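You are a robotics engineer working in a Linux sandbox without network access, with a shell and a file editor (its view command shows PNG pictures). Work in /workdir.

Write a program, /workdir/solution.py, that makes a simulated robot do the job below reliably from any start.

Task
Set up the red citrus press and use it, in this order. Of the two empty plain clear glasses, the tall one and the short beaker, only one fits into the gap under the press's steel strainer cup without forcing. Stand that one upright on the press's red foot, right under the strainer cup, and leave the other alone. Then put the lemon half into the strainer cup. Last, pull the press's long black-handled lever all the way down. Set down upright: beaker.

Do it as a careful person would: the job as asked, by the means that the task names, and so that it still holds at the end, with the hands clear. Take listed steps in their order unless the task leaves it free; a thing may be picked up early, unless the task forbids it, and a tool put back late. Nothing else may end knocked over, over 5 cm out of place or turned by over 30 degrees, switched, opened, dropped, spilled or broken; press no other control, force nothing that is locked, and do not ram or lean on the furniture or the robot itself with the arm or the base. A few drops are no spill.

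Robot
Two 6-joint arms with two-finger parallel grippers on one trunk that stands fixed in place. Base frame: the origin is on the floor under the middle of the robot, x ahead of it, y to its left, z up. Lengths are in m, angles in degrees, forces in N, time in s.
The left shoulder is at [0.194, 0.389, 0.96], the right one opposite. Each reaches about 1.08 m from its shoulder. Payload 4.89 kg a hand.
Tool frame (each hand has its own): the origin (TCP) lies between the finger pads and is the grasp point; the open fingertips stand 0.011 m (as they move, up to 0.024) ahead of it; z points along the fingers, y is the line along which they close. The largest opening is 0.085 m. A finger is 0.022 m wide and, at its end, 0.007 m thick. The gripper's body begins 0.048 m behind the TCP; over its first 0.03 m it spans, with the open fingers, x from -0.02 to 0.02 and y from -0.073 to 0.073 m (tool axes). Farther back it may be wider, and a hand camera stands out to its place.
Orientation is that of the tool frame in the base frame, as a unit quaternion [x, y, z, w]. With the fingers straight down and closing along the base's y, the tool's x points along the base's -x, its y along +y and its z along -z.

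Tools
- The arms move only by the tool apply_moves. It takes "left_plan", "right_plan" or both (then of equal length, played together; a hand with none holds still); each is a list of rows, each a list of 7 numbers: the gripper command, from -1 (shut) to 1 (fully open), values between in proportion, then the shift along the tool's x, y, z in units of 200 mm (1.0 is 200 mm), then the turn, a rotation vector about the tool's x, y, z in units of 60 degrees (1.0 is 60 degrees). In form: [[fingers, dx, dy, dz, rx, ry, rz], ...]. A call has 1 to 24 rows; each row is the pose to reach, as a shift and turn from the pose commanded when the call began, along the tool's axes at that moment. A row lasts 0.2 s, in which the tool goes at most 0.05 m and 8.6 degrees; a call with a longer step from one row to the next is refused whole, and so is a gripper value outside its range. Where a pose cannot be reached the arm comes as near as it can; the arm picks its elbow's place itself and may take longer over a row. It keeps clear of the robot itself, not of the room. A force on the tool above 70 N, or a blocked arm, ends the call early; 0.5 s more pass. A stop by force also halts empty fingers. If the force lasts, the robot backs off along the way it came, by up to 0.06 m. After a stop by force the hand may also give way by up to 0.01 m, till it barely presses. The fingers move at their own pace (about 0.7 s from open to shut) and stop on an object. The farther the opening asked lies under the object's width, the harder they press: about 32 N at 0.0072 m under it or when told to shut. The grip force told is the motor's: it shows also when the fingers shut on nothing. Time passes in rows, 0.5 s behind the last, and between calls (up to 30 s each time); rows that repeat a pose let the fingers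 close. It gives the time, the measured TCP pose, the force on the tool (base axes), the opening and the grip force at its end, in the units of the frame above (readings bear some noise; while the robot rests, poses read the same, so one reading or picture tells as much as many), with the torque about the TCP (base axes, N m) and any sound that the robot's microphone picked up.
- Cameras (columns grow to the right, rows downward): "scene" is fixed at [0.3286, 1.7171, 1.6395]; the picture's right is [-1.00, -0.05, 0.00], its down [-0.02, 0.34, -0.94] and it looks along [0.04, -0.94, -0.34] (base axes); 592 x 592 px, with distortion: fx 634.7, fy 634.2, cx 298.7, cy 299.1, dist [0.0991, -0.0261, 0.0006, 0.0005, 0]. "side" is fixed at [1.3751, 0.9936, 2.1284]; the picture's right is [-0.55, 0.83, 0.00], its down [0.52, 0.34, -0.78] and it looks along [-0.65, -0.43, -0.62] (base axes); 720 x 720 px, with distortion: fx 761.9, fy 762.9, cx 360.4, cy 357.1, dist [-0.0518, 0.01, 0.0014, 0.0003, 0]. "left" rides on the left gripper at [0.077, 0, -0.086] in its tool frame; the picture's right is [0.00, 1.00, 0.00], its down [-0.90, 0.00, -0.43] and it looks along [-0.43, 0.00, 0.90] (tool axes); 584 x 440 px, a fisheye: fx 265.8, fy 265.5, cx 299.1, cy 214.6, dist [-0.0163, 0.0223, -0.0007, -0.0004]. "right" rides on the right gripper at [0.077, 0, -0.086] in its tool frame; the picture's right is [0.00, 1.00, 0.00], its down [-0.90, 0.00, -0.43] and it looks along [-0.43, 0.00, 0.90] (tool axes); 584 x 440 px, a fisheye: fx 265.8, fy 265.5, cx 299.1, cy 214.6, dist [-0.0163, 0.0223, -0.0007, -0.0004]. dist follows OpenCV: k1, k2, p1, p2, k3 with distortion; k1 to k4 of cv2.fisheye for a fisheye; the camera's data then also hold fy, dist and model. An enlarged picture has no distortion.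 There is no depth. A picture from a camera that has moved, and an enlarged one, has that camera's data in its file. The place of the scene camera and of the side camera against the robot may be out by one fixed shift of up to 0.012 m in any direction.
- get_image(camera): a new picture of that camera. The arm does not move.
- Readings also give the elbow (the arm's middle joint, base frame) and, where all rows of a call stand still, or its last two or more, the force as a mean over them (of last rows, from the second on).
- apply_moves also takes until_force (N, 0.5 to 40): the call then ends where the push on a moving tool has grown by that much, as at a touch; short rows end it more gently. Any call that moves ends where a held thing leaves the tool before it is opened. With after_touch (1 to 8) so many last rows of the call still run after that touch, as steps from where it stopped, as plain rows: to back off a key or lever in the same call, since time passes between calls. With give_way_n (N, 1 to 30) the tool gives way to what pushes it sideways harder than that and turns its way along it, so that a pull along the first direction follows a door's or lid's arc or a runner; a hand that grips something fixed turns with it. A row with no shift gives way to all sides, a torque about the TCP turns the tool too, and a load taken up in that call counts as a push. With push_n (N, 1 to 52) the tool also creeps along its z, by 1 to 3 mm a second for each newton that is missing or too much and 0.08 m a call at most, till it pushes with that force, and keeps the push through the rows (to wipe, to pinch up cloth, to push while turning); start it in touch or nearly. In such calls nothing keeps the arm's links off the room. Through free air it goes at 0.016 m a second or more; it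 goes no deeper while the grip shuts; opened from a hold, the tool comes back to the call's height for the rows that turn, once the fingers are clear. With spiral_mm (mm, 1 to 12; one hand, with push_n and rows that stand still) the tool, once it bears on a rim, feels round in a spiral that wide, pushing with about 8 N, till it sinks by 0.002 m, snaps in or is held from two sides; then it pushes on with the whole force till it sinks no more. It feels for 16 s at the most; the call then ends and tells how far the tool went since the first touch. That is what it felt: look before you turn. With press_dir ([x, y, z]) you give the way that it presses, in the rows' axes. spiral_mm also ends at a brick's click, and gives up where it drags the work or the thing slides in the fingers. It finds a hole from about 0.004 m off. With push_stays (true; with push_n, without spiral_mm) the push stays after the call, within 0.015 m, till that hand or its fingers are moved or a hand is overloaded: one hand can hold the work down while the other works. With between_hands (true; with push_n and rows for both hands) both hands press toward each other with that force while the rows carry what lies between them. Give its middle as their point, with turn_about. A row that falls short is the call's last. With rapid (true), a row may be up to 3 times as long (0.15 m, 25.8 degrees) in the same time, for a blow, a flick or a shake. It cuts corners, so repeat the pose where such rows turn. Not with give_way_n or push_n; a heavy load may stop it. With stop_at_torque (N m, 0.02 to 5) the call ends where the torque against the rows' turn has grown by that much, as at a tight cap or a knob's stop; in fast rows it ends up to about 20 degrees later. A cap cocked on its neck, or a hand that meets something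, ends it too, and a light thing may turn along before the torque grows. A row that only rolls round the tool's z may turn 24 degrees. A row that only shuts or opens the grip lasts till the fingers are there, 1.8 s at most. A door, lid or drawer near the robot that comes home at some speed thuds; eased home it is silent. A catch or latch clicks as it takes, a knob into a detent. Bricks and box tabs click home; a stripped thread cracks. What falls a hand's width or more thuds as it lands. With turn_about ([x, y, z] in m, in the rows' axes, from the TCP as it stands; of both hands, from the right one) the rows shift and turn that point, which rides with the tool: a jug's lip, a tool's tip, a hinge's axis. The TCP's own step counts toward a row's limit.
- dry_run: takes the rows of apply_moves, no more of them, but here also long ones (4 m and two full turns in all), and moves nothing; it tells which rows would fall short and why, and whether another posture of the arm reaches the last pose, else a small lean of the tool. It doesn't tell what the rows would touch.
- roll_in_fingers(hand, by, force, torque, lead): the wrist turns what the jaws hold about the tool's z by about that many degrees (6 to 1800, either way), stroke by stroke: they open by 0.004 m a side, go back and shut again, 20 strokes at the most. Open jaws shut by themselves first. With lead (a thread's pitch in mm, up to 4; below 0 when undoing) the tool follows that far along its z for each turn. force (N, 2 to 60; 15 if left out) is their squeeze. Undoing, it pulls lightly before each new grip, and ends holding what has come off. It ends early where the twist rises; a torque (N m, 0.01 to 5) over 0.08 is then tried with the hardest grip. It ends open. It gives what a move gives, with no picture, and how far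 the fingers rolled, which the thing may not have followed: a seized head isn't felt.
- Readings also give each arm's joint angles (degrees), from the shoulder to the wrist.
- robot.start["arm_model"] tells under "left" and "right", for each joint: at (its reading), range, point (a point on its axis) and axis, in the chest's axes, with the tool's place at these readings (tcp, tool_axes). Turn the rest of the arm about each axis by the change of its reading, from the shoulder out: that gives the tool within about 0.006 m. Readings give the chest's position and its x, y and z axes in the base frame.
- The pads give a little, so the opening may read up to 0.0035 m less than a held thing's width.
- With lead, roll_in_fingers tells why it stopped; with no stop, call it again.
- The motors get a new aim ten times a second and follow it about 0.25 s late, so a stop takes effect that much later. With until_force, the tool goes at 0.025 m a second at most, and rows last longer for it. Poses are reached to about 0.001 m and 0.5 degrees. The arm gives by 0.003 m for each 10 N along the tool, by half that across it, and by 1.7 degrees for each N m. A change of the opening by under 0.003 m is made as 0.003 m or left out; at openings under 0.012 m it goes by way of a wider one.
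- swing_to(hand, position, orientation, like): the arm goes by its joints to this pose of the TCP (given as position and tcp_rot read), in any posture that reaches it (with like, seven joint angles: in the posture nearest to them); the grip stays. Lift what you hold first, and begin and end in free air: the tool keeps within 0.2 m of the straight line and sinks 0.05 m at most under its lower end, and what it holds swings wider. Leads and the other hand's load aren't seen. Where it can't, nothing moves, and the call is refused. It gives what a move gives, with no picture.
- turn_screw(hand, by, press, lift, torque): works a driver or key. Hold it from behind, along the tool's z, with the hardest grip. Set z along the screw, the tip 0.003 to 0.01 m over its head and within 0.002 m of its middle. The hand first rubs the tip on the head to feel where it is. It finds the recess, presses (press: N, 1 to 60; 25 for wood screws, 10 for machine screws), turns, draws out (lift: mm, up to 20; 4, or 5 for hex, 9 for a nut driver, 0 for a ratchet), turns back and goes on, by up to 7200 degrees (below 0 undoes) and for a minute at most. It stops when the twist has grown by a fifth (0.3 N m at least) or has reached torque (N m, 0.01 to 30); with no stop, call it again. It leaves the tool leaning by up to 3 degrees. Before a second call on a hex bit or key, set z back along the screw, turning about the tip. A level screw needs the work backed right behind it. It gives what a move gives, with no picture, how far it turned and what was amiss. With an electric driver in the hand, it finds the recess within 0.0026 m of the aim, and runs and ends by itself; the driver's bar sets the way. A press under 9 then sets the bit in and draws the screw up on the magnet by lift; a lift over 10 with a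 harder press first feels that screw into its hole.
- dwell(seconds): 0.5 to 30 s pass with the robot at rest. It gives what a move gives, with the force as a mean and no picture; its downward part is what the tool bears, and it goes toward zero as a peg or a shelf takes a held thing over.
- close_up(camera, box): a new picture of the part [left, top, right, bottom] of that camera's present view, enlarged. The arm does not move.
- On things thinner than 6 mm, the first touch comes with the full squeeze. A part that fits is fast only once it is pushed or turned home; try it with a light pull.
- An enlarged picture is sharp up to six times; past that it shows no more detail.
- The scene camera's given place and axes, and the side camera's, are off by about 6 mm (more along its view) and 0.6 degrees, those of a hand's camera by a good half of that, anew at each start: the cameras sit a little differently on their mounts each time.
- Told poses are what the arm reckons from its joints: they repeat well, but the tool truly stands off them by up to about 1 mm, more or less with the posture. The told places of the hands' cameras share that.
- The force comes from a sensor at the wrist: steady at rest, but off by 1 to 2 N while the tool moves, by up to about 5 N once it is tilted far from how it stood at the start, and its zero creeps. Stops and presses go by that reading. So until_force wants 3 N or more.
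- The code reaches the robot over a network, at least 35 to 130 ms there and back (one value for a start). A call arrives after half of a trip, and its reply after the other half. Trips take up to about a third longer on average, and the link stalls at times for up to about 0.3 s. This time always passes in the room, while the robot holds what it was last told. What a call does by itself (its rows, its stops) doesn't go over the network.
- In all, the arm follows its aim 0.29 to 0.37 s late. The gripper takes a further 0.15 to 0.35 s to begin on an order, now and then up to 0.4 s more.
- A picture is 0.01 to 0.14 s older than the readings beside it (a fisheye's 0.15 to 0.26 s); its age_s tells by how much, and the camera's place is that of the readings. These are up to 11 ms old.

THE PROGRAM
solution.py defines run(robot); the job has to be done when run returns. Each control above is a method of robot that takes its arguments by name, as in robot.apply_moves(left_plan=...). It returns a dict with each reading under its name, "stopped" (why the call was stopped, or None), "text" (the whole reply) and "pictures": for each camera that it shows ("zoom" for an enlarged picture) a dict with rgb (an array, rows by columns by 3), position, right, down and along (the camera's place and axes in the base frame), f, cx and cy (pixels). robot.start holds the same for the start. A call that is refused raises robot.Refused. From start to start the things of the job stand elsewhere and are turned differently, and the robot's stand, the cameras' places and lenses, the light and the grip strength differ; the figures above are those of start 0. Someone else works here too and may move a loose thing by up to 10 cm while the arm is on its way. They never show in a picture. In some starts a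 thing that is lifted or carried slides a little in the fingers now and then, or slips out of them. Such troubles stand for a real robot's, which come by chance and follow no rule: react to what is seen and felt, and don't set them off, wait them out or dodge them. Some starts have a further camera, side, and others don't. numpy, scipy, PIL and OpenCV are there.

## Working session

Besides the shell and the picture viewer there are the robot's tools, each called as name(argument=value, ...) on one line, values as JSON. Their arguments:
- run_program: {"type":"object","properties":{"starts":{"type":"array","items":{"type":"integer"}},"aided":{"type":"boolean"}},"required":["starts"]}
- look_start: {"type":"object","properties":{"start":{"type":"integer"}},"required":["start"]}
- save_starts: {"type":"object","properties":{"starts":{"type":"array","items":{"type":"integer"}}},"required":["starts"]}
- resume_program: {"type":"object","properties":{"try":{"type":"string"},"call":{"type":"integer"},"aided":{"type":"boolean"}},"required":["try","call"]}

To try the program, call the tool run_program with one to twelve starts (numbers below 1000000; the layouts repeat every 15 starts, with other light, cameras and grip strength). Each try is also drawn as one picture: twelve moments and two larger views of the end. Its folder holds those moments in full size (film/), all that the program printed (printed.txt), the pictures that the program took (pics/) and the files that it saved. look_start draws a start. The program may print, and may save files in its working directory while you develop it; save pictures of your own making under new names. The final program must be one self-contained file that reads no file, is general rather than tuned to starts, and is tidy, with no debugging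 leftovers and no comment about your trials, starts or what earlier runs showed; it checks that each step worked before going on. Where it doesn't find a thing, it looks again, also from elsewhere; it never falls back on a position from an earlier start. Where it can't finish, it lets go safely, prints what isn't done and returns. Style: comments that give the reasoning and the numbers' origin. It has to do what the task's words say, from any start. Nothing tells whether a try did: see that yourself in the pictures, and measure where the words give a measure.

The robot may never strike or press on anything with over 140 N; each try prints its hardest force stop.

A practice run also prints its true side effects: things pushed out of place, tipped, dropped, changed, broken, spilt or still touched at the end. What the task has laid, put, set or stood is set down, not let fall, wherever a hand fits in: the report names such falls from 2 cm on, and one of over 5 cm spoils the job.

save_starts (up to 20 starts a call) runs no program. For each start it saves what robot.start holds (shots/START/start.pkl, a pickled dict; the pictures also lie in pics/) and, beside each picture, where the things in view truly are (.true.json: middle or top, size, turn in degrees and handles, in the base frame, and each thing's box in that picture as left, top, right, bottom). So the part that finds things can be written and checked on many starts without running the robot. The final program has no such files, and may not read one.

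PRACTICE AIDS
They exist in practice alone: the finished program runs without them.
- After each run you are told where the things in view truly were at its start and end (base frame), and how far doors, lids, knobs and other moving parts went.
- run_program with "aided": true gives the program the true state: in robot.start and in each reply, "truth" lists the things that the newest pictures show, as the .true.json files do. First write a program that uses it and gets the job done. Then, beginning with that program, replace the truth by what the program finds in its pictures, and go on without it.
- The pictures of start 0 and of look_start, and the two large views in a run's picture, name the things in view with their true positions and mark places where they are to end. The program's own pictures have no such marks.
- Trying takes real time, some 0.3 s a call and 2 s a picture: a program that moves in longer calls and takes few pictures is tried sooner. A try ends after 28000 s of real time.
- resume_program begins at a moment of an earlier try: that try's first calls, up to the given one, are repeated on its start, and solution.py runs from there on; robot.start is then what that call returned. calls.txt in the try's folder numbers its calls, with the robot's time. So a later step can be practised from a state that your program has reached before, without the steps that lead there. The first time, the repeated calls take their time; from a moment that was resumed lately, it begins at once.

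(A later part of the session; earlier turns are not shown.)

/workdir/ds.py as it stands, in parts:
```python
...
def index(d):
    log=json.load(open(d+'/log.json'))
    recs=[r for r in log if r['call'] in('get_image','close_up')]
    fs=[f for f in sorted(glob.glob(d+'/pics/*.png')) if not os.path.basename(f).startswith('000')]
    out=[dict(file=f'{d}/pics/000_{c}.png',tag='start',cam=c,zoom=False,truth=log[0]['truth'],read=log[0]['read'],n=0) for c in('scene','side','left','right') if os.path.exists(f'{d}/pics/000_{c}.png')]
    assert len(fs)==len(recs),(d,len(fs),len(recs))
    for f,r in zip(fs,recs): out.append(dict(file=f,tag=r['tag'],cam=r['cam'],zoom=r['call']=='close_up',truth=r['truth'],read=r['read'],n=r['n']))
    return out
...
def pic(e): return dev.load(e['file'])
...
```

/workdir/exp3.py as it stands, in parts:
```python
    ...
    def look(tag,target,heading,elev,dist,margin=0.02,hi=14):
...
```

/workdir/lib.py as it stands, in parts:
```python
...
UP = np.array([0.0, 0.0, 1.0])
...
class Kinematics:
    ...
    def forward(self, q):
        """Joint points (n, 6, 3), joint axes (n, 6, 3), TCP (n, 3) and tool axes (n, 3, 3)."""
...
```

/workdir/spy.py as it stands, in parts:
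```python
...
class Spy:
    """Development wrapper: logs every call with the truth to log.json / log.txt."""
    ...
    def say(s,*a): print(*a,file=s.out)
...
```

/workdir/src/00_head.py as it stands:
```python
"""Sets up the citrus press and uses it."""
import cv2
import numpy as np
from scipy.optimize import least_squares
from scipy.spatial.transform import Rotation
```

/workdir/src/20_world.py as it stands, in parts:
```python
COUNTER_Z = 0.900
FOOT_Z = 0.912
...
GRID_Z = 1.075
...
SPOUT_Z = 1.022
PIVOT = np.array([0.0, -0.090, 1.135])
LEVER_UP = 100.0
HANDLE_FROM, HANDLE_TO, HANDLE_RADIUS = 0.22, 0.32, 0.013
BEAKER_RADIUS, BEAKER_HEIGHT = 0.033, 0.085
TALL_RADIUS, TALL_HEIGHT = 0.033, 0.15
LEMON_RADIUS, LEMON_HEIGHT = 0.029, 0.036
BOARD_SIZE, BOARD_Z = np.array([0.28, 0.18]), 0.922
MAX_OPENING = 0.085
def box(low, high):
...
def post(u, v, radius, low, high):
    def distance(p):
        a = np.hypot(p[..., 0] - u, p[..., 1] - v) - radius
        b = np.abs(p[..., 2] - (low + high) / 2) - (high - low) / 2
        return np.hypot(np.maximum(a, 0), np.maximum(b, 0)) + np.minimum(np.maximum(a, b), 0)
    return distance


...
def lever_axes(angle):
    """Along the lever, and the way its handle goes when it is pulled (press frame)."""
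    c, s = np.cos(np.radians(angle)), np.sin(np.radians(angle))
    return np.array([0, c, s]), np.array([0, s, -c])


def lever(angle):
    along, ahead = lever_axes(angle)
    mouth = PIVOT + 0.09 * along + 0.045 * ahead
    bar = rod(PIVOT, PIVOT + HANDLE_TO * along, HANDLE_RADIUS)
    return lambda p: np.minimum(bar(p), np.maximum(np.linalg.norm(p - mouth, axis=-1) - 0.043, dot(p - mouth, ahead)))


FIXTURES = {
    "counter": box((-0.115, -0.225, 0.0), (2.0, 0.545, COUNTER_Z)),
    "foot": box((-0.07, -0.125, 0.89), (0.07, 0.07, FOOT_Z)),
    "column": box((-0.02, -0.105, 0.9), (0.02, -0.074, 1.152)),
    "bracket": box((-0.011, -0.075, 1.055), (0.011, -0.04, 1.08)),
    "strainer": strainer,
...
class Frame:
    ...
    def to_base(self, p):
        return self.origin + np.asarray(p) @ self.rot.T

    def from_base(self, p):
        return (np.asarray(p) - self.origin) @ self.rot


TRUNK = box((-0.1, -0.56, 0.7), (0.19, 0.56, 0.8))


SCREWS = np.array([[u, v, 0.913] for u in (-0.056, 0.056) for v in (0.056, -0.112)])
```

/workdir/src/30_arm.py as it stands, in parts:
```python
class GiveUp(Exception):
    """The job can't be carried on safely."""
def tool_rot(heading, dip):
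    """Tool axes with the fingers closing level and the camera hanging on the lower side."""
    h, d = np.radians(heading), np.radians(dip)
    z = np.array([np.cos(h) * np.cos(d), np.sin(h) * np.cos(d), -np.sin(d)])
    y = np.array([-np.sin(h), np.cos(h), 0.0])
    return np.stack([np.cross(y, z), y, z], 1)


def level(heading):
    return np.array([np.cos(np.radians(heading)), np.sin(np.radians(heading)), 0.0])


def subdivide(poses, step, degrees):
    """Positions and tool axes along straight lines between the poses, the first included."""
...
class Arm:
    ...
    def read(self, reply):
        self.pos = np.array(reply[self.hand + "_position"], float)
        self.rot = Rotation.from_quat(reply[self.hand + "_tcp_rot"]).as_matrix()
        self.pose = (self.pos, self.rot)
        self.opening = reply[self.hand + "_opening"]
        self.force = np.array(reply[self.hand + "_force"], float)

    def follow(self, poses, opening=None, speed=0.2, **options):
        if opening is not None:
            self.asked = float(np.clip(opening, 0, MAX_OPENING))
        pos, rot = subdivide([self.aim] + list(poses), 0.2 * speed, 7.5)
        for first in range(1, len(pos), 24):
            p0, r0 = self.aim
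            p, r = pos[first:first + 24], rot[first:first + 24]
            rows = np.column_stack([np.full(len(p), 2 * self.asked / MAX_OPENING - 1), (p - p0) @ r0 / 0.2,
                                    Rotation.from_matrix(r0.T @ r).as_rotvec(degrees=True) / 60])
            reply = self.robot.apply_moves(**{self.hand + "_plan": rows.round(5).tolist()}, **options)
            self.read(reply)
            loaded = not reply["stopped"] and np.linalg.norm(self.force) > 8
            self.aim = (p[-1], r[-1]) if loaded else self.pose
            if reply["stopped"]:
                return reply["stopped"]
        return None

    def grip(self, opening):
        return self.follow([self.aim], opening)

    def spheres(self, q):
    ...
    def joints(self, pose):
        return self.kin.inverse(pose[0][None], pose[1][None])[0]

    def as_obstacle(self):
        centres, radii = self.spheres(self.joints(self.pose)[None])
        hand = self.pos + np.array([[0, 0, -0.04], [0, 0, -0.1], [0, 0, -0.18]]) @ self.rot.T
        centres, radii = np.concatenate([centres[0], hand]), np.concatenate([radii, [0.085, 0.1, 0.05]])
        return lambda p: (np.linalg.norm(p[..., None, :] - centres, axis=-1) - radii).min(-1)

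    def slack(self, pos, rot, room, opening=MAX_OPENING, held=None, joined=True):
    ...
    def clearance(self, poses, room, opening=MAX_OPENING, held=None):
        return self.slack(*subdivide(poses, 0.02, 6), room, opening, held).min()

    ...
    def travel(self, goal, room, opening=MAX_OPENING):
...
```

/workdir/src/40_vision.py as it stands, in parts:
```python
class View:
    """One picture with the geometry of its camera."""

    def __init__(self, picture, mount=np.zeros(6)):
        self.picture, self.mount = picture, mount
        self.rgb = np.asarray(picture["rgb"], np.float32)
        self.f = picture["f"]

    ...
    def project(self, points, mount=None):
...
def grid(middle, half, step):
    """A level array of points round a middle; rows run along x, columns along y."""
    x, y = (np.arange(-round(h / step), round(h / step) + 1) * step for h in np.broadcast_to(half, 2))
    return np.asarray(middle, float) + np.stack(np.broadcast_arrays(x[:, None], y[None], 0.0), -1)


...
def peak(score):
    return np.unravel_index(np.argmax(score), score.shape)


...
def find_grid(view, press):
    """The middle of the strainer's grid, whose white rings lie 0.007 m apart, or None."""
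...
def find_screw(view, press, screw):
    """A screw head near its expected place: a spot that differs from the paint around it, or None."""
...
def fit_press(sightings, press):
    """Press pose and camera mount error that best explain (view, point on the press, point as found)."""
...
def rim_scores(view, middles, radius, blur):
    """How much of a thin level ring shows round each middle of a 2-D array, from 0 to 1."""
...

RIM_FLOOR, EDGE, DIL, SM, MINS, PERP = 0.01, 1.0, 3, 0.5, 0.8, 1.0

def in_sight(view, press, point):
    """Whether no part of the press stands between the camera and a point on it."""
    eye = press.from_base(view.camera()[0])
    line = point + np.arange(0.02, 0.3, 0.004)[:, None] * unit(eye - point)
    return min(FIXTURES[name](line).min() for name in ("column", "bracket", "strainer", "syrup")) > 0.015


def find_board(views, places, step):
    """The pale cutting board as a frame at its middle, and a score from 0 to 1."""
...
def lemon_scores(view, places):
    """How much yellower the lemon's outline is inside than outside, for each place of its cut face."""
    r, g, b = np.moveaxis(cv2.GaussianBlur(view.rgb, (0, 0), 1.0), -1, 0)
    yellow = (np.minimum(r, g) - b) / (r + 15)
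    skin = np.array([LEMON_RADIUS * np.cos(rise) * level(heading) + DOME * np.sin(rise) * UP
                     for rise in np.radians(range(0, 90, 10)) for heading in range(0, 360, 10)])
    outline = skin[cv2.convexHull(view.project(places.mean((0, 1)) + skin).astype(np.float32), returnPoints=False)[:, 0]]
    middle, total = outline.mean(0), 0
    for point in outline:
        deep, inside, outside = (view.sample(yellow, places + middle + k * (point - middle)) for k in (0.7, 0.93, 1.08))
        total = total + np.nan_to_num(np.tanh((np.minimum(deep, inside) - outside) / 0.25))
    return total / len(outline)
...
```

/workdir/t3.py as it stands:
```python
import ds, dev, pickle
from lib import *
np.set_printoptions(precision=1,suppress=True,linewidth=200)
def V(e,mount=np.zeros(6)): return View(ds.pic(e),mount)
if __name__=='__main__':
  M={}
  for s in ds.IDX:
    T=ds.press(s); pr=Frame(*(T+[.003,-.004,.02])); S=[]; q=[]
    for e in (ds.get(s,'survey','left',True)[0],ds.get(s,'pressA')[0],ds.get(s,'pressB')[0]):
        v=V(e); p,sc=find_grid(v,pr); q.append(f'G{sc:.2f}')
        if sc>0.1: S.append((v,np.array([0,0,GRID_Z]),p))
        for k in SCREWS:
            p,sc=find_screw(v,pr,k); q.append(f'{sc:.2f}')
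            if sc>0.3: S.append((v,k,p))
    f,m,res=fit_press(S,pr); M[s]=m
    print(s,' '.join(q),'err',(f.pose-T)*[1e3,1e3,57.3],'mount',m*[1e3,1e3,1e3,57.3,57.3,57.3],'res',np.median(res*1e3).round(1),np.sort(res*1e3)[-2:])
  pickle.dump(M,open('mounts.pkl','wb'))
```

```bash
cd /workdir
tail -8 runs/008_start7/log.txt | cut -c1-250; tail -5 runs/008_start7/printed.txt | cut -c1-300; tail -12 runs/008_start7/calls.txt | cut -c1-300; cat runs/006_start3/printed.txt | tail -32 | cut -c1-260
```

```text
   look beakerlook (np.float64(85.0), 50, 0.22)
14 15.2 beakerpre [0.3611, 0.5427, 1.0235] F [0.3, -0.3, 1.6] o 0.0852   [('juice', [0.363, 0.561, 0.943], 0), ('lemon', [0.286, 0.803, 0.94], 0)]
17 17.1 beakerin [0.3627, 0.5567, 0.9481] F [-0.2, -1.1, 2.0] o 0.0852   [('juice', [0.363, 0.561, 0.943], 0), ('lemon', [0.286, 0.803, 0.94], 0)]
19 19.0 beakerin [0.3628, 0.5567, 0.9482] F [-0.1, -0.9, 1.7] o 0.0648   [('juice', [0.363, 0.562, 0.943], 0), ('lemon', [0.286, 0.803, 0.94], 0)]
20 20.1 beakerlift [0.3631, 0.5568, 0.9676] F [-0.1, -1.1, -0.3] o 0.0648   [('juice', [0.363, 0.562, 0.962], 0), ('lemon', [0.286, 0.803, 0.94], 0)]
22 21.5 beakerentry [0.3681, 0.5474, 0.9678] F [-0.3, -1.2, -0.2] o 0.0648   [('juice', [0.37, 0.552, 0.962], 0), ('lemon', [0.286, 0.803, 0.94], 0)]
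25 22.6 beakerunder [0.368, 0.5474, 0.9678] F [0.0, -1.2, -0.2] o 0.0648   [('juice', [0.37, 0.552, 0.962], 0), ('lemon', [0.286, 0.803, 0.94], 0)]
27 23.8 beakerdown [0.368, 0.5474, 0.9678] F [-0.1, -1.3, -0.3] o 0.0648   [('juice', [0.37, 0.552, 0.962], 0), ('lemon', [0.286, 0.803, 0.94], 0)]
           ~~~~~~~~~~~~^^
Refused: row 1 steps farther than a row can; nothing moved
16 15.4 s get_image
17 17.1 s apply_moves
18 17.1 s get_image
19 19.0 s apply_moves
20 20.1 s apply_moves
21 20.2 s get_image
22 21.5 s apply_moves
23 21.6 s get_image
24 21.7 s get_image
25 22.6 s apply_moves
26 22.7 s get_image
27 23.8 s apply_moves
   truth [('lemon half', [0.65, 0.01, 1.093], 0), ('press lever', [0.65, 0.084, 1.15], 8.0)]
  86.1 to 6 err [-0.1     0.0339 -0.268 ] F [-6.1  3.3  1.9] T [0.01, -0.08, -0.29] open 0.0264 26.1 None []
   truth [('lemon half', [0.65, 0.01, 1.093], 0), ('press lever', [0.65, 0.084, 1.144], 6.0)]
  87.7 to 4 err [-0.1    -0.2179  0.2682] F [-6.   3.7  2.1] T [-0.01, 0.03, -0.36] open 0.0264 26.4 None ['heard: thud']
   truth [('lemon half', [0.65, 0.01, 1.093], 0), ('press lever', [0.65, 0.085, 1.139], 4.1)]
  88.9 to 3 err [ 0.1    -0.0163 -0.3541] F [-5.1  3.4  3. ] T [-0.26, -0.27, -0.31] open 0.0264 25.5 None []
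   truth [('lemon half', [0.65, 0.01, 1.093], 0), ('press lever', [0.65, 0.085, 1.135], 2.9)]
  90.2 to 2 err [ 0.1    -0.0294  0.9281] F [-5.2  1.1  4.9] T [-0.36, -0.24, -0.07] open 0.0264 26.0 None []
   truth [('lemon half', [0.65, 0.01, 1.093], 0), ('press lever', [0.65, 0.085, 1.133], 2.2)]
  91.5 to 1 err [ 0.1    -0.1574  2.5133] F [-3.4  2.1 10.3] T [-0.1, -0.1, 0.03] open 0.0264 25.9 None []
   truth [('lemon half', [0.65, 0.01, 1.092], 0), ('press lever', [0.65, 0.085, 1.131], 1.5)]
  92.7 to 0 err [ 0.2 -0.   4.6] F [-1.3  4.7 19.7] T [0.27, 0.02, -0.41] open 0.0264 25.9 None []
   truth [('lemon half', [0.65, 0.01, 1.092], 0), ('press lever', [0.65, 0.085, 1.13], 0.9)]
  94.2 to -1 err [ 0.4    -0.1574  6.2867] F [ 0.   7.  31.9] T [0.26, 0.07, -0.25] open 0.0264 25.7 None []
   truth [('lemon half', [0.65, 0.01, 1.091], 0), ('press lever', [0.65, 0.085, 1.128], 0.3)]
  95.7 to -2 err [ 0.3    -0.3294  9.5719] F [ 6.1 13.2 52.8] T [0.28, -0.01, -0.32] open 0.0264 25.6 None []
   truth [('lemon half', [0.65, 0.01, 1.091], 0), ('press lever', [0.65, 0.085, 1.127], -0.0)]
[ 6.  12.9 53.2]  angles: [49.7, 54.7, 0.0, 61.5, 206.6, 139.5, -91.8]
right_elbow: [0.2788, -0.1512, 1.206]
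chest position: [-0.0007, -0.0, 0.96]
chest axes: [[1.0, 0.0, 0.0009], [0.0, 1.0, 0.0], [-0.0009, 0.0, 1.0]]
   truth [('lemon half', [0.65, 0.01, 1.091], 0), ('press lever', [0.65, 0.085, 1.127], -0.0)]
 101.1 back 3 err [  0.1      0.2837 -14.3541] F [-1.4  4.4 22.2] T [-0.66, -0.14, -0.19] open 0.0264 25.9 None []
   truth [('lemon half', [0.65, 0.01, 1.091], 0), ('press lever', [0.65, 0.085, 1.127], 0.1)]
 104.6 back 10 err [ 0.4     1.0538 -9.2215] F [-0.6  7.5  5.1] T [-0.88, -0.39, -0.45] open 0.0267 25.9 None []
   truth [('lemon half', [0.65, 0.01, 1.092], 0), ('press lever', [0.65, 0.084, 1.15], 8.1)]
 107.2 up 30 err [ 0.5    -1.1871  0.6   ] F [1.  9.7 6.6] T [-0.37, -0.2, -0.35] open 0.0264 26.2 None []
 109.9 up 60 err [ 0.4    -1.9    -0.2871] F [2.5 7.6 9.8] T [0.01, -0.14, -0.26] open 0.0264 25.3 None []
 112.7 up 90 err [ 0.4 -1.5 -1.6] F [2.1 2.  4.4] T [0.12, -0.2, -0.24] open 0.0264 26.1 None []
 113.8 up 97 err [ 0.5     0.4234 -1.5129] F [ 2.4  2.5 -0.6] T [0.13, -0.01, -0.24] open 0.0264 25.8 None []
 114.8 up 100 err [ 0.5     0.8215 -1.6462] F [ 2.8  3.5 -5.8] T [0.13, -0.22, -0.31] open 0.0264 26.0 None []
   truth [('lemon half', [0.65, 0.01, 1.092], 0), ('press lever', [0.65, -0.1, 1.298], 99.9)]
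```

```bash
cd /workdir
python3 - <<'EOF'
s=open('/workdir/src/20_world.py').read()
s=s.replace("""BEAKER_RADIUS, BEAKER_HEIGHT = 0.033, 0.085
TALL_RADIUS, TALL_HEIGHT = 0.033, 0.15
LEMON_RADIUS, LEMON_HEIGHT = 0.029, 0.036
""","""BEAKER, TALL_GLASS, LEMON = "beaker", "tall glass", "lemon half"
RADIUS = {BEAKER: 0.033, TALL_GLASS: 0.033, LEMON: 0.029}
HEIGHT = {BEAKER: 0.085, TALL_GLASS: 0.150, LEMON: 0.036}
""")
s=s.replace("TRUNK = box((-0.1, -0.56, 0.7), (0.19, 0.56, 0.8))","""def union(shapes):
    return lambda p: np.minimum.reduce([shape(p) for shape in shapes])


TRUNK = union([box((-0.1, -0.56, 0.7), (0.19, 0.56, 0.8)), post(0, 0, 0.09, 0.8, 1.6)])
CLUTTER = box((-0.115, -0.225, 0.0), (2.0, 0.545, 1.06))""")
s=s.replace("""        return (np.asarray(p) - self.origin) @ self.rot
""","""        return (np.asarray(p) - self.origin) @ self.rot

    def holds(self, shape):
        return lambda p: shape(self.from_base(p))
""")
s+="BOARD = box((*-BOARD_SIZE / 2, COUNTER_Z), (*BOARD_SIZE / 2, BOARD_Z))\n"
open('/workdir/src/20_world.py','w').write(s)
s=open('/workdir/src/40_vision.py').read()
s=s.replace("LEMON_RADIUS","RADIUS[LEMON]").replace("RIM_FLOOR, EDGE, DIL, SM, MINS, PERP = 0.01, 1.0, 3, 0.5, 0.8, 1.0","RIM_FLOOR, EDGE, DIL, SM, MINS, PERP = 0.015, 1.5, 3, 0.5, 0.8, 1.0")
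open('/workdir/src/40_vision.py','w').write(s)

s=open('/workdir/src/30_arm.py').read()
a=s.index("    def follow("); b=s.index("    def grip(")
s=s[:a]+'''    def rows(self, pos, rot):
        p0, r0 = self.aim
        return np.column_stack([np.full(len(pos), 2 * self.asked / MAX_OPENING - 1), (pos - p0) @ r0 / 0.2,
                                Rotation.from_matrix(r0.T @ rot).as_rotvec(degrees=True) / 60]).round(5).tolist()

    def follow(self, poses, opening=None, speed=0.2, **options):
        if opening is not None:
            self.asked = float(np.clip(opening, 0, MAX_OPENING))
        pos, rot = subdivide([self.aim] + list(poses), 0.2 * speed, min(7.5, 80 * speed))
        for first in range(1, len(pos), 24):
            p, r = pos[first:first + 24], rot[first:first + 24]
            reply = self.robot.apply_moves(**{self.hand + "_plan": self.rows(p, r)}, **options)
            self.read(reply)
            load = np.linalg.norm(self.force)
            short = np.linalg.norm(self.pos - p[-1]) > 0.004 + 0.0004 * load or \\
                Rotation.from_matrix(self.rot.T @ r[-1]).magnitude() > 0.04 + 0.002 * load
            stopped = reply["stopped"] or (short and "it fell short of its aim")
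            self.aim = self.pose if stopped else (p[-1], r[-1])
            if stopped:
                return stopped
        return None

    def reaches(self, poses):
        pos, rot = map(np.array, zip(*poses))
        reply = self.robot.dry_run(**{self.hand + "_plan": self.rows(pos, rot)})
        return self.hand + " hand would fall short" not in reply

'''+s[b:]
s=s.replace("""        self.force = np.array(reply[self.hand + "_force"], float)
""","""        self.force = np.array(reply[self.hand + "_force"], float)
        self.squeeze = reply[self.hand + "_grip_force"]
""")
s=s.replace("""    def as_obstacle(self):
        centres, radii = self.spheres(self.joints(self.pose)[None])
        hand = self.pos + np.array([[0, 0, -0.04], [0, 0, -0.1], [0, 0, -0.18]]) @ self.rot.T""","""    def as_obstacle(self, pose):
        centres, radii = self.spheres(self.joints(pose)[None])
        hand = pose[0] + np.array([[0, 0, -0.04], [0, 0, -0.1], [0, 0, -0.18]]) @ pose[1].T""")
open('/workdir/src/30_arm.py','w').write(s)
EOF
sed -i 's/^import cv2/import itertools\nfrom collections import namedtuple\n\nimport cv2/' src/00_head.py
cat > src/50_plan.py <<'EOF'


CAMERA, CAMERA_TILT = np.array([0.077, 0.0, -0.086]), 25.5
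LEAST, AMPLE = 0.004, 0.010
ABOVE_Z = 1.11
LOW_DIP, STEEP_DIP = 32, 70
OPEN_FOR = {BEAKER: MAX_OPENING, LEMON: 0.08}

Way = namedtuple("Way", "heading poses")
Plan = namedtuple("Plan", "pick carry put")


def viewpoint(target, heading, elevation, distance):
    rot = tool_rot(heading, elevation + CAMERA_TILT - 9)
    return target - distance * tool_rot(heading, elevation)[:, 2] - rot @ CAMERA, rot


def moved(pose, shift):
    return pose[0] + shift, pose[1]


def with_top(poses):
    return [moved(poses[0], max(ABOVE_Z - poses[0][0][2], 0.01) * UP)] + poses


def beaker_way(place, heading, back, dip):
    ahead = level(heading)
    grasp = (place + (0.048 if dip == LOW_DIP else 0.06) * UP - 0.004 * ahead, tool_rot(heading, dip))
    hover = (place + (0.118 + 0.35 * back) * UP - (back + 0.004) * ahead, tool_rot(heading, STEEP_DIP))
    near = moved(grasp, (0.03 if back < 0.05 else 0.006) * UP - 0.85 * back * ahead)
    return Way(heading, with_top([hover, near, grasp]))


def lemon_way(place, heading):
    grasp = (place + 0.024 * UP, tool_rot(heading, STEEP_DIP))
    return Way(heading, with_top([moved(grasp, 0.06 * UP - 0.015 * level(heading)), moved(grasp, 0.035 * UP), grasp]))


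def ways_to(name, place, dip):
    headings = range(-180, 180, 10)
    if name == LEMON:
        return [[lemon_way(place, heading)] for heading in headings]
    return [[beaker_way(place, heading, back, dip) for back in (0.015, 0.11)] for heading in headings]


def carries(name, pick, put, press):
    start, end, ahead = pick.poses[-1], put.poses[-1], level(put.heading)
    if name == BEAKER:
        for lift in (0.02, 0.04):
            for run_up in (0.12, 0.09):
                yield [moved(start, lift * UP), moved(end, max(0.02, lift - 0.012) * UP - run_up * ahead),
                       moved(end, 0.014 * UP - 0.04 * ahead), moved(end, 0.008 * UP)]
        yield [moved(start, 0.008 * UP), moved(end, 0.008 * UP)]
        return
    lifted, over = moved(start, 0.028 * UP), moved(end, 0.032 * UP)
    for side in (90, 120, 60, 150):
        beside = moved(over, 0.12 * level(np.degrees(press.yaw) + side))
        low = (beside[0] * [1, 1, 0] + lifted[0][2] * UP + (beside[0] - over[0]) / 4, end[1])
        yield [lifted, low, beside, over]
    yield [lifted, (lifted[0] * [1, 1, 0] + over[0][2] * UP, start[1]), over]


def held_spheres(name, place, grasp):
    rings = [(RADIUS[name] - 0.008) * level(angle) + z * UP for angle in range(0, 360, 30)
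             for z in np.linspace(0.008, HEIGHT[name] - 0.008, 3)]
    return np.column_stack([(place + np.array(rings) - grasp[0]) @ grasp[1], np.full(len(rings), 0.008)])


def plan_move(arm, room, press, name, source, target, dip=LOW_DIP, banned=()):
    holding = 2 * RADIUS[name]
    leaving = MAX_OPENING if name == BEAKER else holding + 0.004

    def usable(place, opening):
        rated = [max(((min(arm.clearance(way.poses, room, opening), AMPLE), -k, way) for k, way in enumerate(ways)))
                 for ways in ways_to(name, place, dip)]
        return [(free, way) for free, _, way in rated if free >= LEAST]

    def rating(pair):
        (pick_free, pick), (put_free, put) = pair
        return pick_free + put_free - 2e-5 * abs((pick.heading - put.heading + 180) % 360 - 180)

    picks = usable(source, OPEN_FOR[name])
    pairs = itertools.product(picks, usable(target, leaving) if picks else [])
    pairs = [pair for pair in pairs if (pair[0][1].heading, pair[1][1].heading) not in banned]
    best, most = None, LEAST
    for (pick_free, pick), (put_free, put) in sorted(pairs, key=rating, reverse=True)[:80]:
        ceiling = min(pick_free, put_free, 0.0075)
        held = held_spheres(name, source, pick.poses[-1])
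        for carry in carries(name, pick, put, press):
            if ceiling > most:
                free = min(arm.clearance(carry, room, holding, held), ceiling)
                if free > most:
                    best, most = Plan(pick, carry, put), free
    return best


def lever_grasp(press, style, angle, back=0.0):
    swing, lean, flip = style
    along, ahead = lever_axes(angle)
    side = np.cos(np.radians(swing)) * np.array([1.0, 0, 0]) + np.sin(np.radians(swing)) * ahead
    z = np.cos(np.radians(lean)) * side - np.sin(np.radians(lean)) * along
    y = flip * np.cross(along, side)
    return press.to_base(PIVOT + LEVER_GRASP * along - back * z), press.rot @ np.stack([np.cross(y, z), y, z], 1)


def lever_arc(press, style, first, last):
    return [lever_grasp(press, style, angle) for angle in np.linspace(first, last, int(abs(last - first) / 2.5) + 2)[1:]]


def lever_path(press, style):
    return [lever_grasp(press, style, LEVER_UP, 0.1), lever_grasp(press, style, LEVER_UP)] + \
        lever_arc(press, style, LEVER_UP, -4)


LEVER_GRASP = 0.285
EOF
cat > src/60_job.py <<'EOF'


LEAST_SCORE = {BEAKER: 0.42, TALL_GLASS: 0.42, LEMON: 0.3}
TOLERANCE = {BEAKER: 0.008, LEMON: 0.014}


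def corners(middle, half, height):
    return middle + np.array(list(itertools.product((-half, half), (-half, half), (0, height))))


class Job:
    def __init__(self, robot):
        self.robot = robot
        self.arms = [Arm(robot, hand) for hand in ("left", "right")]
        self.arm = self.arms[0]
        self.mount = np.zeros(6)
        self.press = self.board = None
        self.places = {}
        self.strength = 0.0

    def note(self, *words):
        pass

    def other(self, arm):
        return self.arms[arm is self.arms[0]]

    def things(self, without=None):
        shapes = [self.press.holds(union(list(FIXTURES.values())))]
        shapes += [post(*place[:2], RADIUS[name] + 0.006, place[2], place[2] + HEIGHT[name] + 0.003)
                   for name, place in self.places.items() if name != without]
        if self.board:
            board = self.board.holds(box((*-BOARD_SIZE / 2 - 0.006, 0), (*BOARD_SIZE / 2 + 0.006, BOARD_Z)))
            shapes.append(board)
        return union(shapes)

    def room(self, arm, without=None):
        other = self.other(arm)
        return union([self.things(without), self.press.holds(lever(LEVER_UP)), other.as_obstacle(other.pose)])

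    def airspace(self, arm):
        return union([self.room(arm), self.press.holds(CLUTTER)])

    def on_surface(self, places):
        flat = places * [1, 1, 0] + 0.905 * UP
        z = np.where(FIXTURES["foot"](self.press.from_base(flat)) < 0.005, FOOT_Z, COUNTER_Z)
        if self.board:
            z = np.where(BOARD(self.board.from_base(flat)) < 0.012, BOARD_Z, z)
        return places * [1, 1, 0] + z[..., None] * UP

    def picture(self, camera):
        self.robot.dwell(seconds=0.5)
        return self.view(camera, self.robot.get_image(camera=camera)["pictures"][camera])

    def view(self, camera, picture):
        return View(camera, picture, self.mount if camera == self.arm.hand else np.zeros(6))

    def zoom(self, view, points):
        pixels, size = view.project(points), view.rgb.shape[1::-1]
        pixels = np.clip(pixels[pixels[:, 0] > -1e3], 0, np.array(size) - 1)
        if len(pixels) == 0 or np.ptp(pixels, axis=0).min() < 16:
            return None
        reply = self.robot.close_up(camera=view.name, box=[int(v) for v in (*pixels.min(0), *pixels.max(0))])
        return self.view(view.name, reply["pictures"]["zoom"])

    def look(self, target, heading, elevation, distance, margin=0.02):
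        changes = sorted(itertools.product((0, 15, -15, 30, -30, 50, -50), (0, 10, -10, -20), (1, 1.2, 0.85, 1.45)),
                         key=lambda c: abs(c[0]) / 20 + abs(c[1]) / 10 + abs(c[2] - 1) * 6)
        poses = [viewpoint(self.press.to_base(target), np.degrees(self.press.yaw) + heading + a, elevation + b, distance * c)
                 for a, b, c in changes]
        room = self.airspace(self.arm)
        free = self.arm.slack(*map(np.array, zip(*poses)), room, joined=False)
        for k in np.flatnonzero(free > margin)[:5]:
            if self.arm.travel(poses[k], room):
                return self.picture(self.arm.hand)
        return None

    def find_press(self):
        views = [self.view(camera, picture) for camera, picture in self.robot.start["pictures"].items()]
        press, score = find_press(views)
        zooms = [self.zoom(view, corners(press.origin + COUNTER_Z * UP, 0.17, 0.25)) for view in views]
        press, score = find_press([zoom for zoom in zooms if zoom] or views)
        self.note("coarse", press.pose, score)
        if score < 0.45:
            raise GiveUp("the press is not to be seen")
        self.press = press
        self.arm = min(self.arms, key=lambda arm: np.linalg.norm(arm.kin.point[0] - press.to_base([0.05, 0.25, 1.0])))

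    def measure_press(self):
        zooms = []
        for sight in (((0.1, 0.2, 0.95), 0, 65, 0.55, 0.05), ((0, 0, 0.99), 0, 50, 0.28), ((0, 0, 0.99), -90, 50, 0.3),
                      ((0, 0, 0.99), -45, 60, 0.35), ((0, 0, 0.99), -120, 40, 0.35), ((0, 0, 0.99), 20, 65, 0.4)):
            view = self.look(*sight)
            if not view:
                continue
            if not zooms:
                self.press, score = find_press([view], self.press)
                self.note("medium", self.press.pose, score)
            zoom = self.zoom(view, self.press.to_base([*corners([0, -0.025, FOOT_Z], 0.115, 0), *corners([0, 0, GRID_Z], 0.06, 0)]))
            zooms += [zoom] if zoom else []
            for _ in range(2):
                sightings = [sighting for zoom in zooms for sighting in press_marks(zoom, self.press)]
                if len(sightings) >= 3:
                    self.press, self.mount[:], misfit = fit_press(sightings, self.press)
            good = [point[2] for (_, point, _), miss in zip(sightings, misfit) if miss < 0.002] if len(sightings) >= 3 else []
            self.note("fine", self.press.pose, self.mount * 1000, len(sightings), len(good), good and np.sort(misfit)[-3:] * 1000)
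            if len(zooms) >= 3 and len(good) >= 9 and good.count(GRID_Z) >= 2:
                return
        raise GiveUp("the press could not be measured")

    def spot(self, view, names, middle, half, step):
        view = self.zoom(view, corners(middle, half + 0.04, max(HEIGHT[name] for name in names)))
        if not view:
            return {}
        places = grid(middle, half, step)
        if middle[2] < SPOUT_Z:
            places = self.on_surface(places)
        level_with = self.press.from_base(places) * [1, 1, 0] + 0.95 * UP
        free = (union(list(FIXTURES.values()))(level_with) > 0.02) & (FIXTURES["counter"](level_with - 0.1 * UP) < 0)
        found = {}
        for name in names:
            scores = free * (lemon_scores(view, places) if name == LEMON else
                             rim_scores(view, places + HEIGHT[name] * UP, RADIUS[name] - 0.001, 0.0007))
            self.note("spot", name, places[peak(scores)], scores.max())
            if scores.max() > LEAST_SCORE[name]:
                found[name] = (scores.max(), places[peak(scores)])
        return found

    def survey(self, wanted, others):
        best = {}
        for sight in ((0, 65, 0.55), (-50, 70, 0.5), (-90, 55, 0.5), (30, 55, 0.5)):
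            view = self.look((0.1, 0.22, 0.95), *sight)
            if not view:
                continue
            board, score = find_board([view], grid(self.press.to_base([0.15, 0.25, 0]), 0.45, 0.004), 0.004)
            self.note("board", self.press.from_base(board.origin), np.degrees(board.yaw - self.press.yaw), score)
            if score > 0.5:
                self.board = board
            tiles = [self.press.to_base([u, v, COUNTER_Z]) for u, v in
                     ((0.04, 0.13), (0.3, 0.13), (0.04, 0.39), (0.3, 0.39), (0.02, -0.1))]
            searches = [([wanted, *others], tile, 0.135) for tile in tiles]
            if self.board:
                searches.append(([LEMON], self.board.origin + BOARD_Z * UP, 0.145))
            for names, middle, half in searches:
                for name, (score, place) in self.spot(view, names, middle, half, 0.002).items():
                    if name not in best or score > best[name]:
                        best[name], self.places[name] = score, place
            if self.board and all(name in self.places for name in (wanted, *others)):
                return
        if wanted not in self.places:
            raise GiveUp(f"the {wanted} is nowhere to be seen")

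    def see_again(self, name, place):
        found = self.spot(self.picture(self.arm.hand), [name], place, 0.03, 0.001)
        return found[name][1] if found else None

    def target(self, name):
        return self.press.to_base([0, 0, FOOT_Z if name == BEAKER else GRID_Z])

    def check(self, name):
        target = self.target(name)
        self.places.pop(name, None)
        for heading in (-70, -100, -30):
            view = self.look(self.press.from_base(target) + HEIGHT[name] * 0.7 * UP, heading, 32 if name == BEAKER else 55, 0.24)
            found = view and self.spot(view, [name], target, 0.04, 0.001)
            if found:
                self.places[name] = found[name][1]
                return self.arrived(name)
        return False

    def arrived(self, name):
        return name in self.places and np.linalg.norm(self.places[name] - self.target(name)) < TOLERANCE[name]

    def plan(self, name, banned):
        room, source, target = self.room(self.arm, without=name), self.places[name], self.target(name)
        plan = plan_move(self.arm, room, self.press, name, source, target, banned=banned)
        if plan:
            return plan, target
        if name == BEAKER:
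            for u, v in ((0, 0.15), (0.08, 0.16), (-0.06, 0.15), (0.14, 0.2), (0.02, 0.22)):
                stage = self.press.to_base([u, v, COUNTER_Z])
                if plan_move(self.arm, room, self.press, name, stage, target, banned=banned):
                    plan = plan_move(self.arm, room, self.press, name, source, stage, STEEP_DIP, banned)
                    if plan:
                        return plan, stage
        raise GiveUp(f"there is no clear way to move the {name}")

    def must(self, stopped):
        if stopped:
            raise GiveUp(f"the arm was stopped: {stopped}")

    def take(self, name):
        arm = self.arm
        if name == BEAKER:
            arm.grip(0.056)
            self.strength = arm.squeeze
            return arm.opening > 0.06
        arm.grip(0.046 if self.strength < 32 else 0.054)
        self.note("lemon grip", self.strength, arm.asked, arm.opening, arm.squeeze)
        return arm.squeeze > 8

    def set_down(self, name, depth):
        arm = self.arm
        arm.follow([moved(arm.aim, -depth * UP)], speed=0.012, until_force=3)
        arm.grip(MAX_OPENING if name == BEAKER else max(arm.opening + 0.007, 0.062))

    def withdraw(self, way):
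        arm = self.arm
        self.must(arm.follow(way.poses[-2:-1], speed=0.07))
        self.must(arm.follow(way.poses[-3::-1], speed=0.12))

    def bring(self, name, others):
        arm, banned = self.arm, set()
        for _ in range(10):
            if name not in self.places:
                self.survey(name, others)
            if self.arrived(name):
                return
            source = self.places[name]
            plan, target = self.plan(name, banned)
            self.note("plan", name, plan.pick.heading, plan.put.heading, len(plan.carry), target)
            top, hover, near, grasp = plan.pick.poses
            if not (arm.travel(top, self.airspace(arm), OPEN_FOR[name])
                    and arm.reaches([hover, near, grasp, *plan.carry, *plan.put.poses[::-1]])):
                self.note("banned")
                banned.add((plan.pick.heading, plan.put.heading))
                continue
            stopped = arm.follow([hover], speed=0.1)
            seen = None if stopped else self.see_again(name, source)
            if seen is None or np.linalg.norm(seen - source) > 0.005:
                self.note("moved", seen)
                self.places[name] = seen
                if seen is None:
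                    del self.places[name]
                self.must(arm.follow([top]))
                continue
            del self.places[name]
            near, grasp, lifted = (moved(pose, seen - source) for pose in (near, grasp, plan.carry[0]))
            if arm.follow([near, grasp], speed=0.06, until_force=8) or not self.take(name):
                self.note("missed")
                arm.grip(OPEN_FOR[name])
                self.withdraw(plan.pick)
                continue
            stopped = arm.follow([lifted], speed=0.04) or arm.follow(plan.carry[1:], speed=0.07 if name == BEAKER else 0.12)
            if stopped:
                self.note("lost", stopped)
                raise GiveUp(stopped)
            self.set_down(name, arm.aim[0][2] - plan.put.poses[-1][0][2] + 0.008)
            self.withdraw(plan.put)
            if np.allclose(target, self.target(name)):
                self.check(name)
        raise GiveUp(f"the {name} could not be brought to its place")

    def make_way(self, arm, path):
        other = self.other(arm)
        turned = other.joints(other.home) + np.radians([[angle, 0, 0, 0, 0, 0] for angle in (0, 25, -25, 50, -50, 75, -75)])
        for pose in [other.aim, *zip(*other.kin.forward(turned)[2:])]:
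            if arm.clearance(path, other.as_obstacle(pose)) >= min(0.04, arm.clearance(path, self.things())):
                if pose is other.aim or (other.clearance([pose], self.airspace(other)) > 0.03
                                         and other.travel(pose, self.airspace(other))):
                    return True
        return False

    def plan_lever(self):
        options, things = [], self.things()
        for arm in self.arms:
            for style in itertools.product((0, 25, -25, 180, 155, 205), (0, 20, 40, 60), (1, -1)):
                path = lever_path(self.press, style)
                free = arm.clearance(path, things)
                if free > 0.008 and arm.clearance(path[:2], self.press.holds(lever(LEVER_UP))) > LEAST:
                    options.append((min(free, 0.025) - 0.012 * abs(np.sin(np.radians(style[0]))) - 5e-5 * style[1], arm, style))
        return [option[1:] for option in sorted(options, key=lambda option: -option[0])]

    def pull_lever(self):
        for arm, style in self.plan_lever()[:6]:
            path = lever_path(self.press, style)
            self.note("lever", arm.hand, style)
            if not (self.make_way(arm, path) and arm.travel(path[0], self.airspace(arm))
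                    and arm.reaches(path[1::2])):
                continue
            done = not arm.follow(path[1:2], speed=0.06, until_force=8) and self.work_lever(arm, style)
            arm.grip(MAX_OPENING)
            self.must(arm.follow(path[:1], speed=0.1))
            if done:
                return
        raise GiveUp("the lever could not be pulled all the way down")

    def lever_angle(self, arm):
        _, v, z = self.press.from_base(arm.pos) - PIVOT
        return np.degrees(np.arctan2(z, v))

    def work_lever(self, arm, style):
        arm.grip(0)
        if abs(arm.opening - 2 * HANDLE_RADIUS) > 0.006:
            return False
        stopped = arm.follow(lever_arc(self.press, style, LEVER_UP, 12), speed=0.08) or \
            arm.follow(lever_arc(self.press, style, 12, 4), speed=0.015)
        idle, push = arm.force[2], 0.0
        for angle in (1, 0, *np.arange(-0.5, -4.1, -0.35)):
            if stopped or push > 40:
                break
            stopped = arm.follow([lever_grasp(self.press, style, angle)], speed=0.015)
            push = arm.force[2] - idle
        done = not stopped and push > 30 and self.lever_angle(arm) < 2 and arm.opening > 0.02
        self.note("pressed", push, self.lever_angle(arm), done)
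        if done:
            self.robot.dwell(seconds=3)
        low = max(self.lever_angle(arm), 6)
        self.must(arm.follow([lever_grasp(self.press, style, low)], speed=0.02))
        self.must(arm.follow(lever_arc(self.press, style, low, 92), speed=0.08))
        self.must(arm.follow(lever_arc(self.press, style, 92, LEVER_UP - 0.5), speed=0.02))
        return done


def run(robot, job=None):
    job = job or Job(robot)
    steps = ["stand the beaker under the strainer", "put the lemon half into the strainer", "pull the lever down"]
    try:
        job.find_press()
        job.measure_press()
        job.bring(BEAKER, [TALL_GLASS, LEMON])
        steps.pop(0)
        del job.places[LEMON]
        job.bring(LEMON, [TALL_GLASS])
        steps.pop(0)
        job.pull_lever()
    except (GiveUp, robot.Refused) as reason:
        print(f"Not done: {'; '.join(steps)} ({reason}).")
    else:
        print("Done.")
EOF
python3 - <<'EOF'
s=open('/workdir/src/40_vision.py').read()
s=s.replace("""picture, mount=np.zeros(6)):
        self.picture, self.mount = picture, mount""","""name, picture, mount):
        self.name, self.picture, self.mount = name, picture, mount""")
s+='''

def press_marks(view, press):
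    found, score = find_grid(view, press)
    marks = [(view, GRID_Z * UP, found)] if score > 0.15 else []
    if marks:
        press = Frame(*found[:2], press.yaw)
    for screw in SCREWS:
        if in_sight(view, press, screw):
            found, score = find_screw(view, press, screw)
            if score > 0.3:
                marks.append((view, screw, found))
    return marks
'''
open('/workdir/src/40_vision.py','w').write(s)
s=open('/workdir/t3.py').read()
s=s.replace("View(ds.pic(e),mount)","View(e['cam'],ds.pic(e),mount)")
open('/workdir/t3.py','w').write(s)
EOF
cat > devsol.py <<'EOF'
import sys; sys.path.insert(0,'/workdir')
import numpy as np, lib, traceback
from spy import Spy
np.set_printoptions(precision=4,suppress=True,linewidth=200)
def run(robot0):
    robot=Spy(robot0)
    class J(lib.Job):
        def note(s,*a): robot.say('   #',*[round(float(x),3) if isinstance(x,(float,np.floating)) else x for x in a])
    lib.run(robot,J(robot))
EOF
./build.sh; cp devsol.py solution.py; python3 -c "import lib"
```

```text
(no output)
```

run_program(starts=[13], aided=true)

```text
start 13: the program ran to its end; ended at 54 s after 52 calls; force stops 0; side effects: none; picture: runs/010_start13/film.png
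truly, at the start (base frame, m): juice beaker middle [0.684, 0.145, 0.943], turned -104.0 degrees; foot of the press top [0.7, -0.04, 0.912], turned 0.0 degrees; lemon half middle [0.764, 0.32, 0.94], turned 42.0 degrees; press's strainer top [0.7, -0.04, 1.075], turned 0.0 degrees; press lever middle [0.7, -0.151, 1.298], turned to 100.0 degrees (shut 100.0, open 0.0); wooden board middle [0.8, 0.329, 0.911], turned 3.0 degrees; syrup pump middle [0.865, -0.051, 1.094], slid to -0.0 (shut 0.0, open 0.013)
truly, at the end (base frame, m): juice beaker middle [0.7, -0.042, 0.955], turned -105.0 degrees; foot of the press top [0.7, -0.04, 0.912], turned 0.0 degrees; lemon half middle [0.764, 0.32, 0.94], turned 42.0 degrees; press's strainer top [0.7, -0.04, 1.075], turned 0.0 degrees; press lever middle [0.7, -0.151, 1.298], turned to 100.0 degrees (shut 100.0, open 0.0); syrup pump middle [0.865, -0.051, 1.094], slid to -0.0 (shut 0.0, open 0.013); wooden board middle [0.8, 0.329, 0.911], turned 3.0 degrees; lid middle [0.99, -0.04, 1.066], turned 170.0 degrees; sugar syrup bottle middle [0.865, -0.07, 0.981], turned 180.0 degrees
truly, parts that move: press lever turns from 100 (shut) to 0 (open) degrees: 100 at the start, 100 to 100 on the way, 100 at the end; syrup pump slides from 0 (shut) to 13 (open) mm: -0 at the start, -0 to -0 on the way, -0 at the end
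Not done: put the lemon half into the strainer; pull the lever down (there is no clear way to move the lemon half).
```

```bash
cd /workdir && cut -c1-200 runs/010_start13/log.txt
```

```text
   # coarse [ 0.708 -0.046  0.   ] 1.171
5 2.5 measure_press/look/travel/follow l [0.5931, 0.1535, 1.3439] F [-0.2, 1.7, -0.7] o 0.0853 0.0   ('juice', 0.684, 0.145, 0.943, 0) ('lemon', 0.764, 0.32, 0.94, 0) 100.0
   # medium [ 0.705 -0.037  0.   ] 1.326
   # fine [ 0.7047 -0.0402  0.004 ] [ 0.0019  0.4588 -0.4782  4.4767 -2.4853 -2.3447] 4 4 [0.401  0.4383 0.8704]
9 7.0 measure_press/look/travel/follow l [0.6294, -0.041, 1.1568] F [-1.0, 1.4, -0.7] o 0.0853 0.2   ('juice', 0.684, 0.145, 0.943, 0) ('lemon', 0.764, 0.32, 0.94, 0) 100.0
   # fine [ 0.7046 -0.0414 -0.0004] [-0.0192  1.3399 -0.9071  4.87   -5.213   0.1621] 8 8 [0.463  0.5488 0.7394]
13 12.0 measure_press/look/travel/follow l [0.7048, 0.0468, 1.1721] F [-1.0, 0.1, -1.4] o 0.0853 0.1   ('juice', 0.684, 0.145, 0.943, 0) ('lemon', 0.764, 0.32, 0.94, 0) 100.0
   # fine [ 0.7004 -0.0404  0.    ] [ 0.7037 -1.0358 -3.9922  6.134  -4.1254 -0.1148] 11 11 [0.5323 0.6391 0.9496]
17 17.6 bring/survey/look/travel/follow l [0.6912, 0.1793, 1.3005] F [0.1, 0.5, -1.0] o 0.0853 0.1   ('juice', 0.684, 0.145, 0.943, 0) ('lemon', 0.764, 0.32, 0.94, 0) 100.0
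   # board [0.098 0.366 0.   ] 2.998 0.89
   # spot beaker [0.6844 0.1436 0.9   ] 0.708
   # spot tall glass [ 0.7084 -0.0444  0.912 ] 0.514
   # spot lemon half [0.7124 0.1456 0.9   ] 0.02
   # spot beaker [1.1284 0.0416 0.9   ] 0.543
   # spot tall glass [1.0024 0.1516 0.9   ] 0.47
   # spot lemon half [ 0.9304 -0.0004  0.9   ] 0.029
   # spot beaker [0.6163 0.4156 0.9   ] 0.187
   # spot tall glass [0.6183 0.3716 0.9   ] 0.211
   # spot lemon half [0.7643 0.3176 0.922 ] 0.226
   # spot beaker [1.0843 0.3196 0.9   ] 0.437
   # spot tall glass [1.0063 0.2916 0.9   ] 0.677
   # spot lemon half [0.9003 0.3916 0.922 ] 0.195
   # spot beaker [ 0.7344 -0.0944  0.912 ] 0.454
   # spot tall glass [ 0.7084 -0.0444  0.912 ] 0.604
   # spot lemon half [ 0.8004 -0.1904  0.9   ] 0.114
   # spot lemon half [0.7644 0.3176 0.922 ] 0.625
   # plan beaker -60 -60 4 [ 0.7004 -0.0404  0.912 ]
26 24.0 bring/travel/follow l [0.6745, 0.1599, 1.11] F [0.1, 0.9, 0.1] o 0.0853 0.1   ('juice', 0.684, 0.145, 0.943, 0) ('lemon', 0.764, 0.32, 0.94, 0) 100.0
28 25.7 bring/follow l [0.6746, 0.1598, 1.0237] F [-0.3, 2.1, -0.7] o 0.0853 0.0   ('juice', 0.684, 0.145, 0.943, 0) ('lemon', 0.764, 0.32, 0.94, 0) 100.0
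   # spot beaker [0.6834 0.1456 0.9   ] 0.606
32 30.9 bring/follow l [0.681, 0.1488, 0.9479] F [-2.3, 3.1, -1.6] o 0.0853 0.0   ('juice', 0.684, 0.145, 0.943, 0) ('lemon', 0.764, 0.32, 0.94, 0) 100.0
33 33.0 bring/take/grip/follow l [0.6809, 0.1489, 0.948] F [-2.3, 2.9, -1.0] o 0.0645 42.8   ('juice', 0.683, 0.144, 0.943, 0) ('lemon', 0.764, 0.32, 0.94, 0) 100.0
34 34.3 bring/follow l [0.6812, 0.1488, 0.968] F [-2.0, 3.5, -3.3] o 0.0645 42.7   ('juice', 0.684, 0.144, 0.963, 0) ('lemon', 0.764, 0.32, 0.94, 0) 100.0
35 38.2 bring/follow l [0.6977, -0.0372, 0.968] F [-2.4, 3.1, -3.2] o 0.0645 42.8   ('juice', 0.701, -0.042, 0.963, 0) ('lemon', 0.764, 0.32, 0.94, 0) 100.0
36 40.0 bring/set_down/follow l [0.6979, -0.0373, 0.9603] F [-1.4, 3.1, -1.8] o 0.0645 43.2 stopped in row 6 (left hand): the force on the tool changed by as much as was asked; the commanded pose now 
37 41.2 bring/set_down/grip/follow l [0.6979, -0.0373, 0.9603] F [-1.9, 3.0, -2.1] o 0.0853 0.0   ('juice', 0.7, -0.042, 0.955, 0) ('lemon', 0.764, 0.32, 0.94, 0) 100.0
38 43.4 bring/withdraw/follow l [0.6521, 0.044, 0.966] F [-1.8, 2.3, -3.0] o 0.0853 0.1   ('juice', 0.7, -0.042, 0.955, 0) ('lemon', 0.764, 0.32, 0.94, 0) 100.0
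39 45.6 bring/withdraw/follow l [0.644, 0.059, 1.1099] F [-1.0, 1.2, -1.1] o 0.0853 0.0   ('juice', 0.7, -0.042, 0.955, 0) ('lemon', 0.764, 0.32, 0.94, 0) 100.0
40 47.0 bring/check/look/travel/follow l [0.6781, 0.0238, 1.0992] F [-0.9, 1.8, -1.2] o 0.0853 0.0   ('juice', 0.7, -0.042, 0.955, 0) ('lemon', 0.764, 0.32, 0.94, 0) 100.0
   # spot beaker [ 0.7004 -0.0424  0.912 ] 0.602
44 51.6 bring/survey/look/travel/follow l [0.6926, 0.1794, 1.3] F [0.1, 0.3, -1.7] o 0.0853 0.0   ('juice', 0.7, -0.042, 0.955, 0) ('lemon', 0.764, 0.32, 0.94, 0) 100.0
   # board [0.098 0.366 0.   ] 2.998 0.886
   # spot lemon half [0.6704 0.2256 0.922 ] 0.017
   # spot tall glass [ 0.7004 -0.0424  0.912 ] 0.461
   # spot lemon half [ 0.9284 -0.0004  0.9   ] 0.029
   # spot tall glass [0.9864 0.0816 0.9   ] 0.431
   # spot lemon half [0.7623 0.3176 0.922 ] 0.228
   # spot tall glass [0.6183 0.3716 0.9   ] 0.192
   # spot lemon half [0.8983 0.3916 0.922 ] 0.186
   # spot tall glass [1.0063 0.2916 0.9   ] 0.697
   # spot lemon half [ 0.8004 -0.1904  0.9   ] 0.113
   # spot tall glass [ 0.7064 -0.0484  0.912 ] 0.573
   # spot lemon half [0.7644 0.3176 0.922 ] 0.631
```

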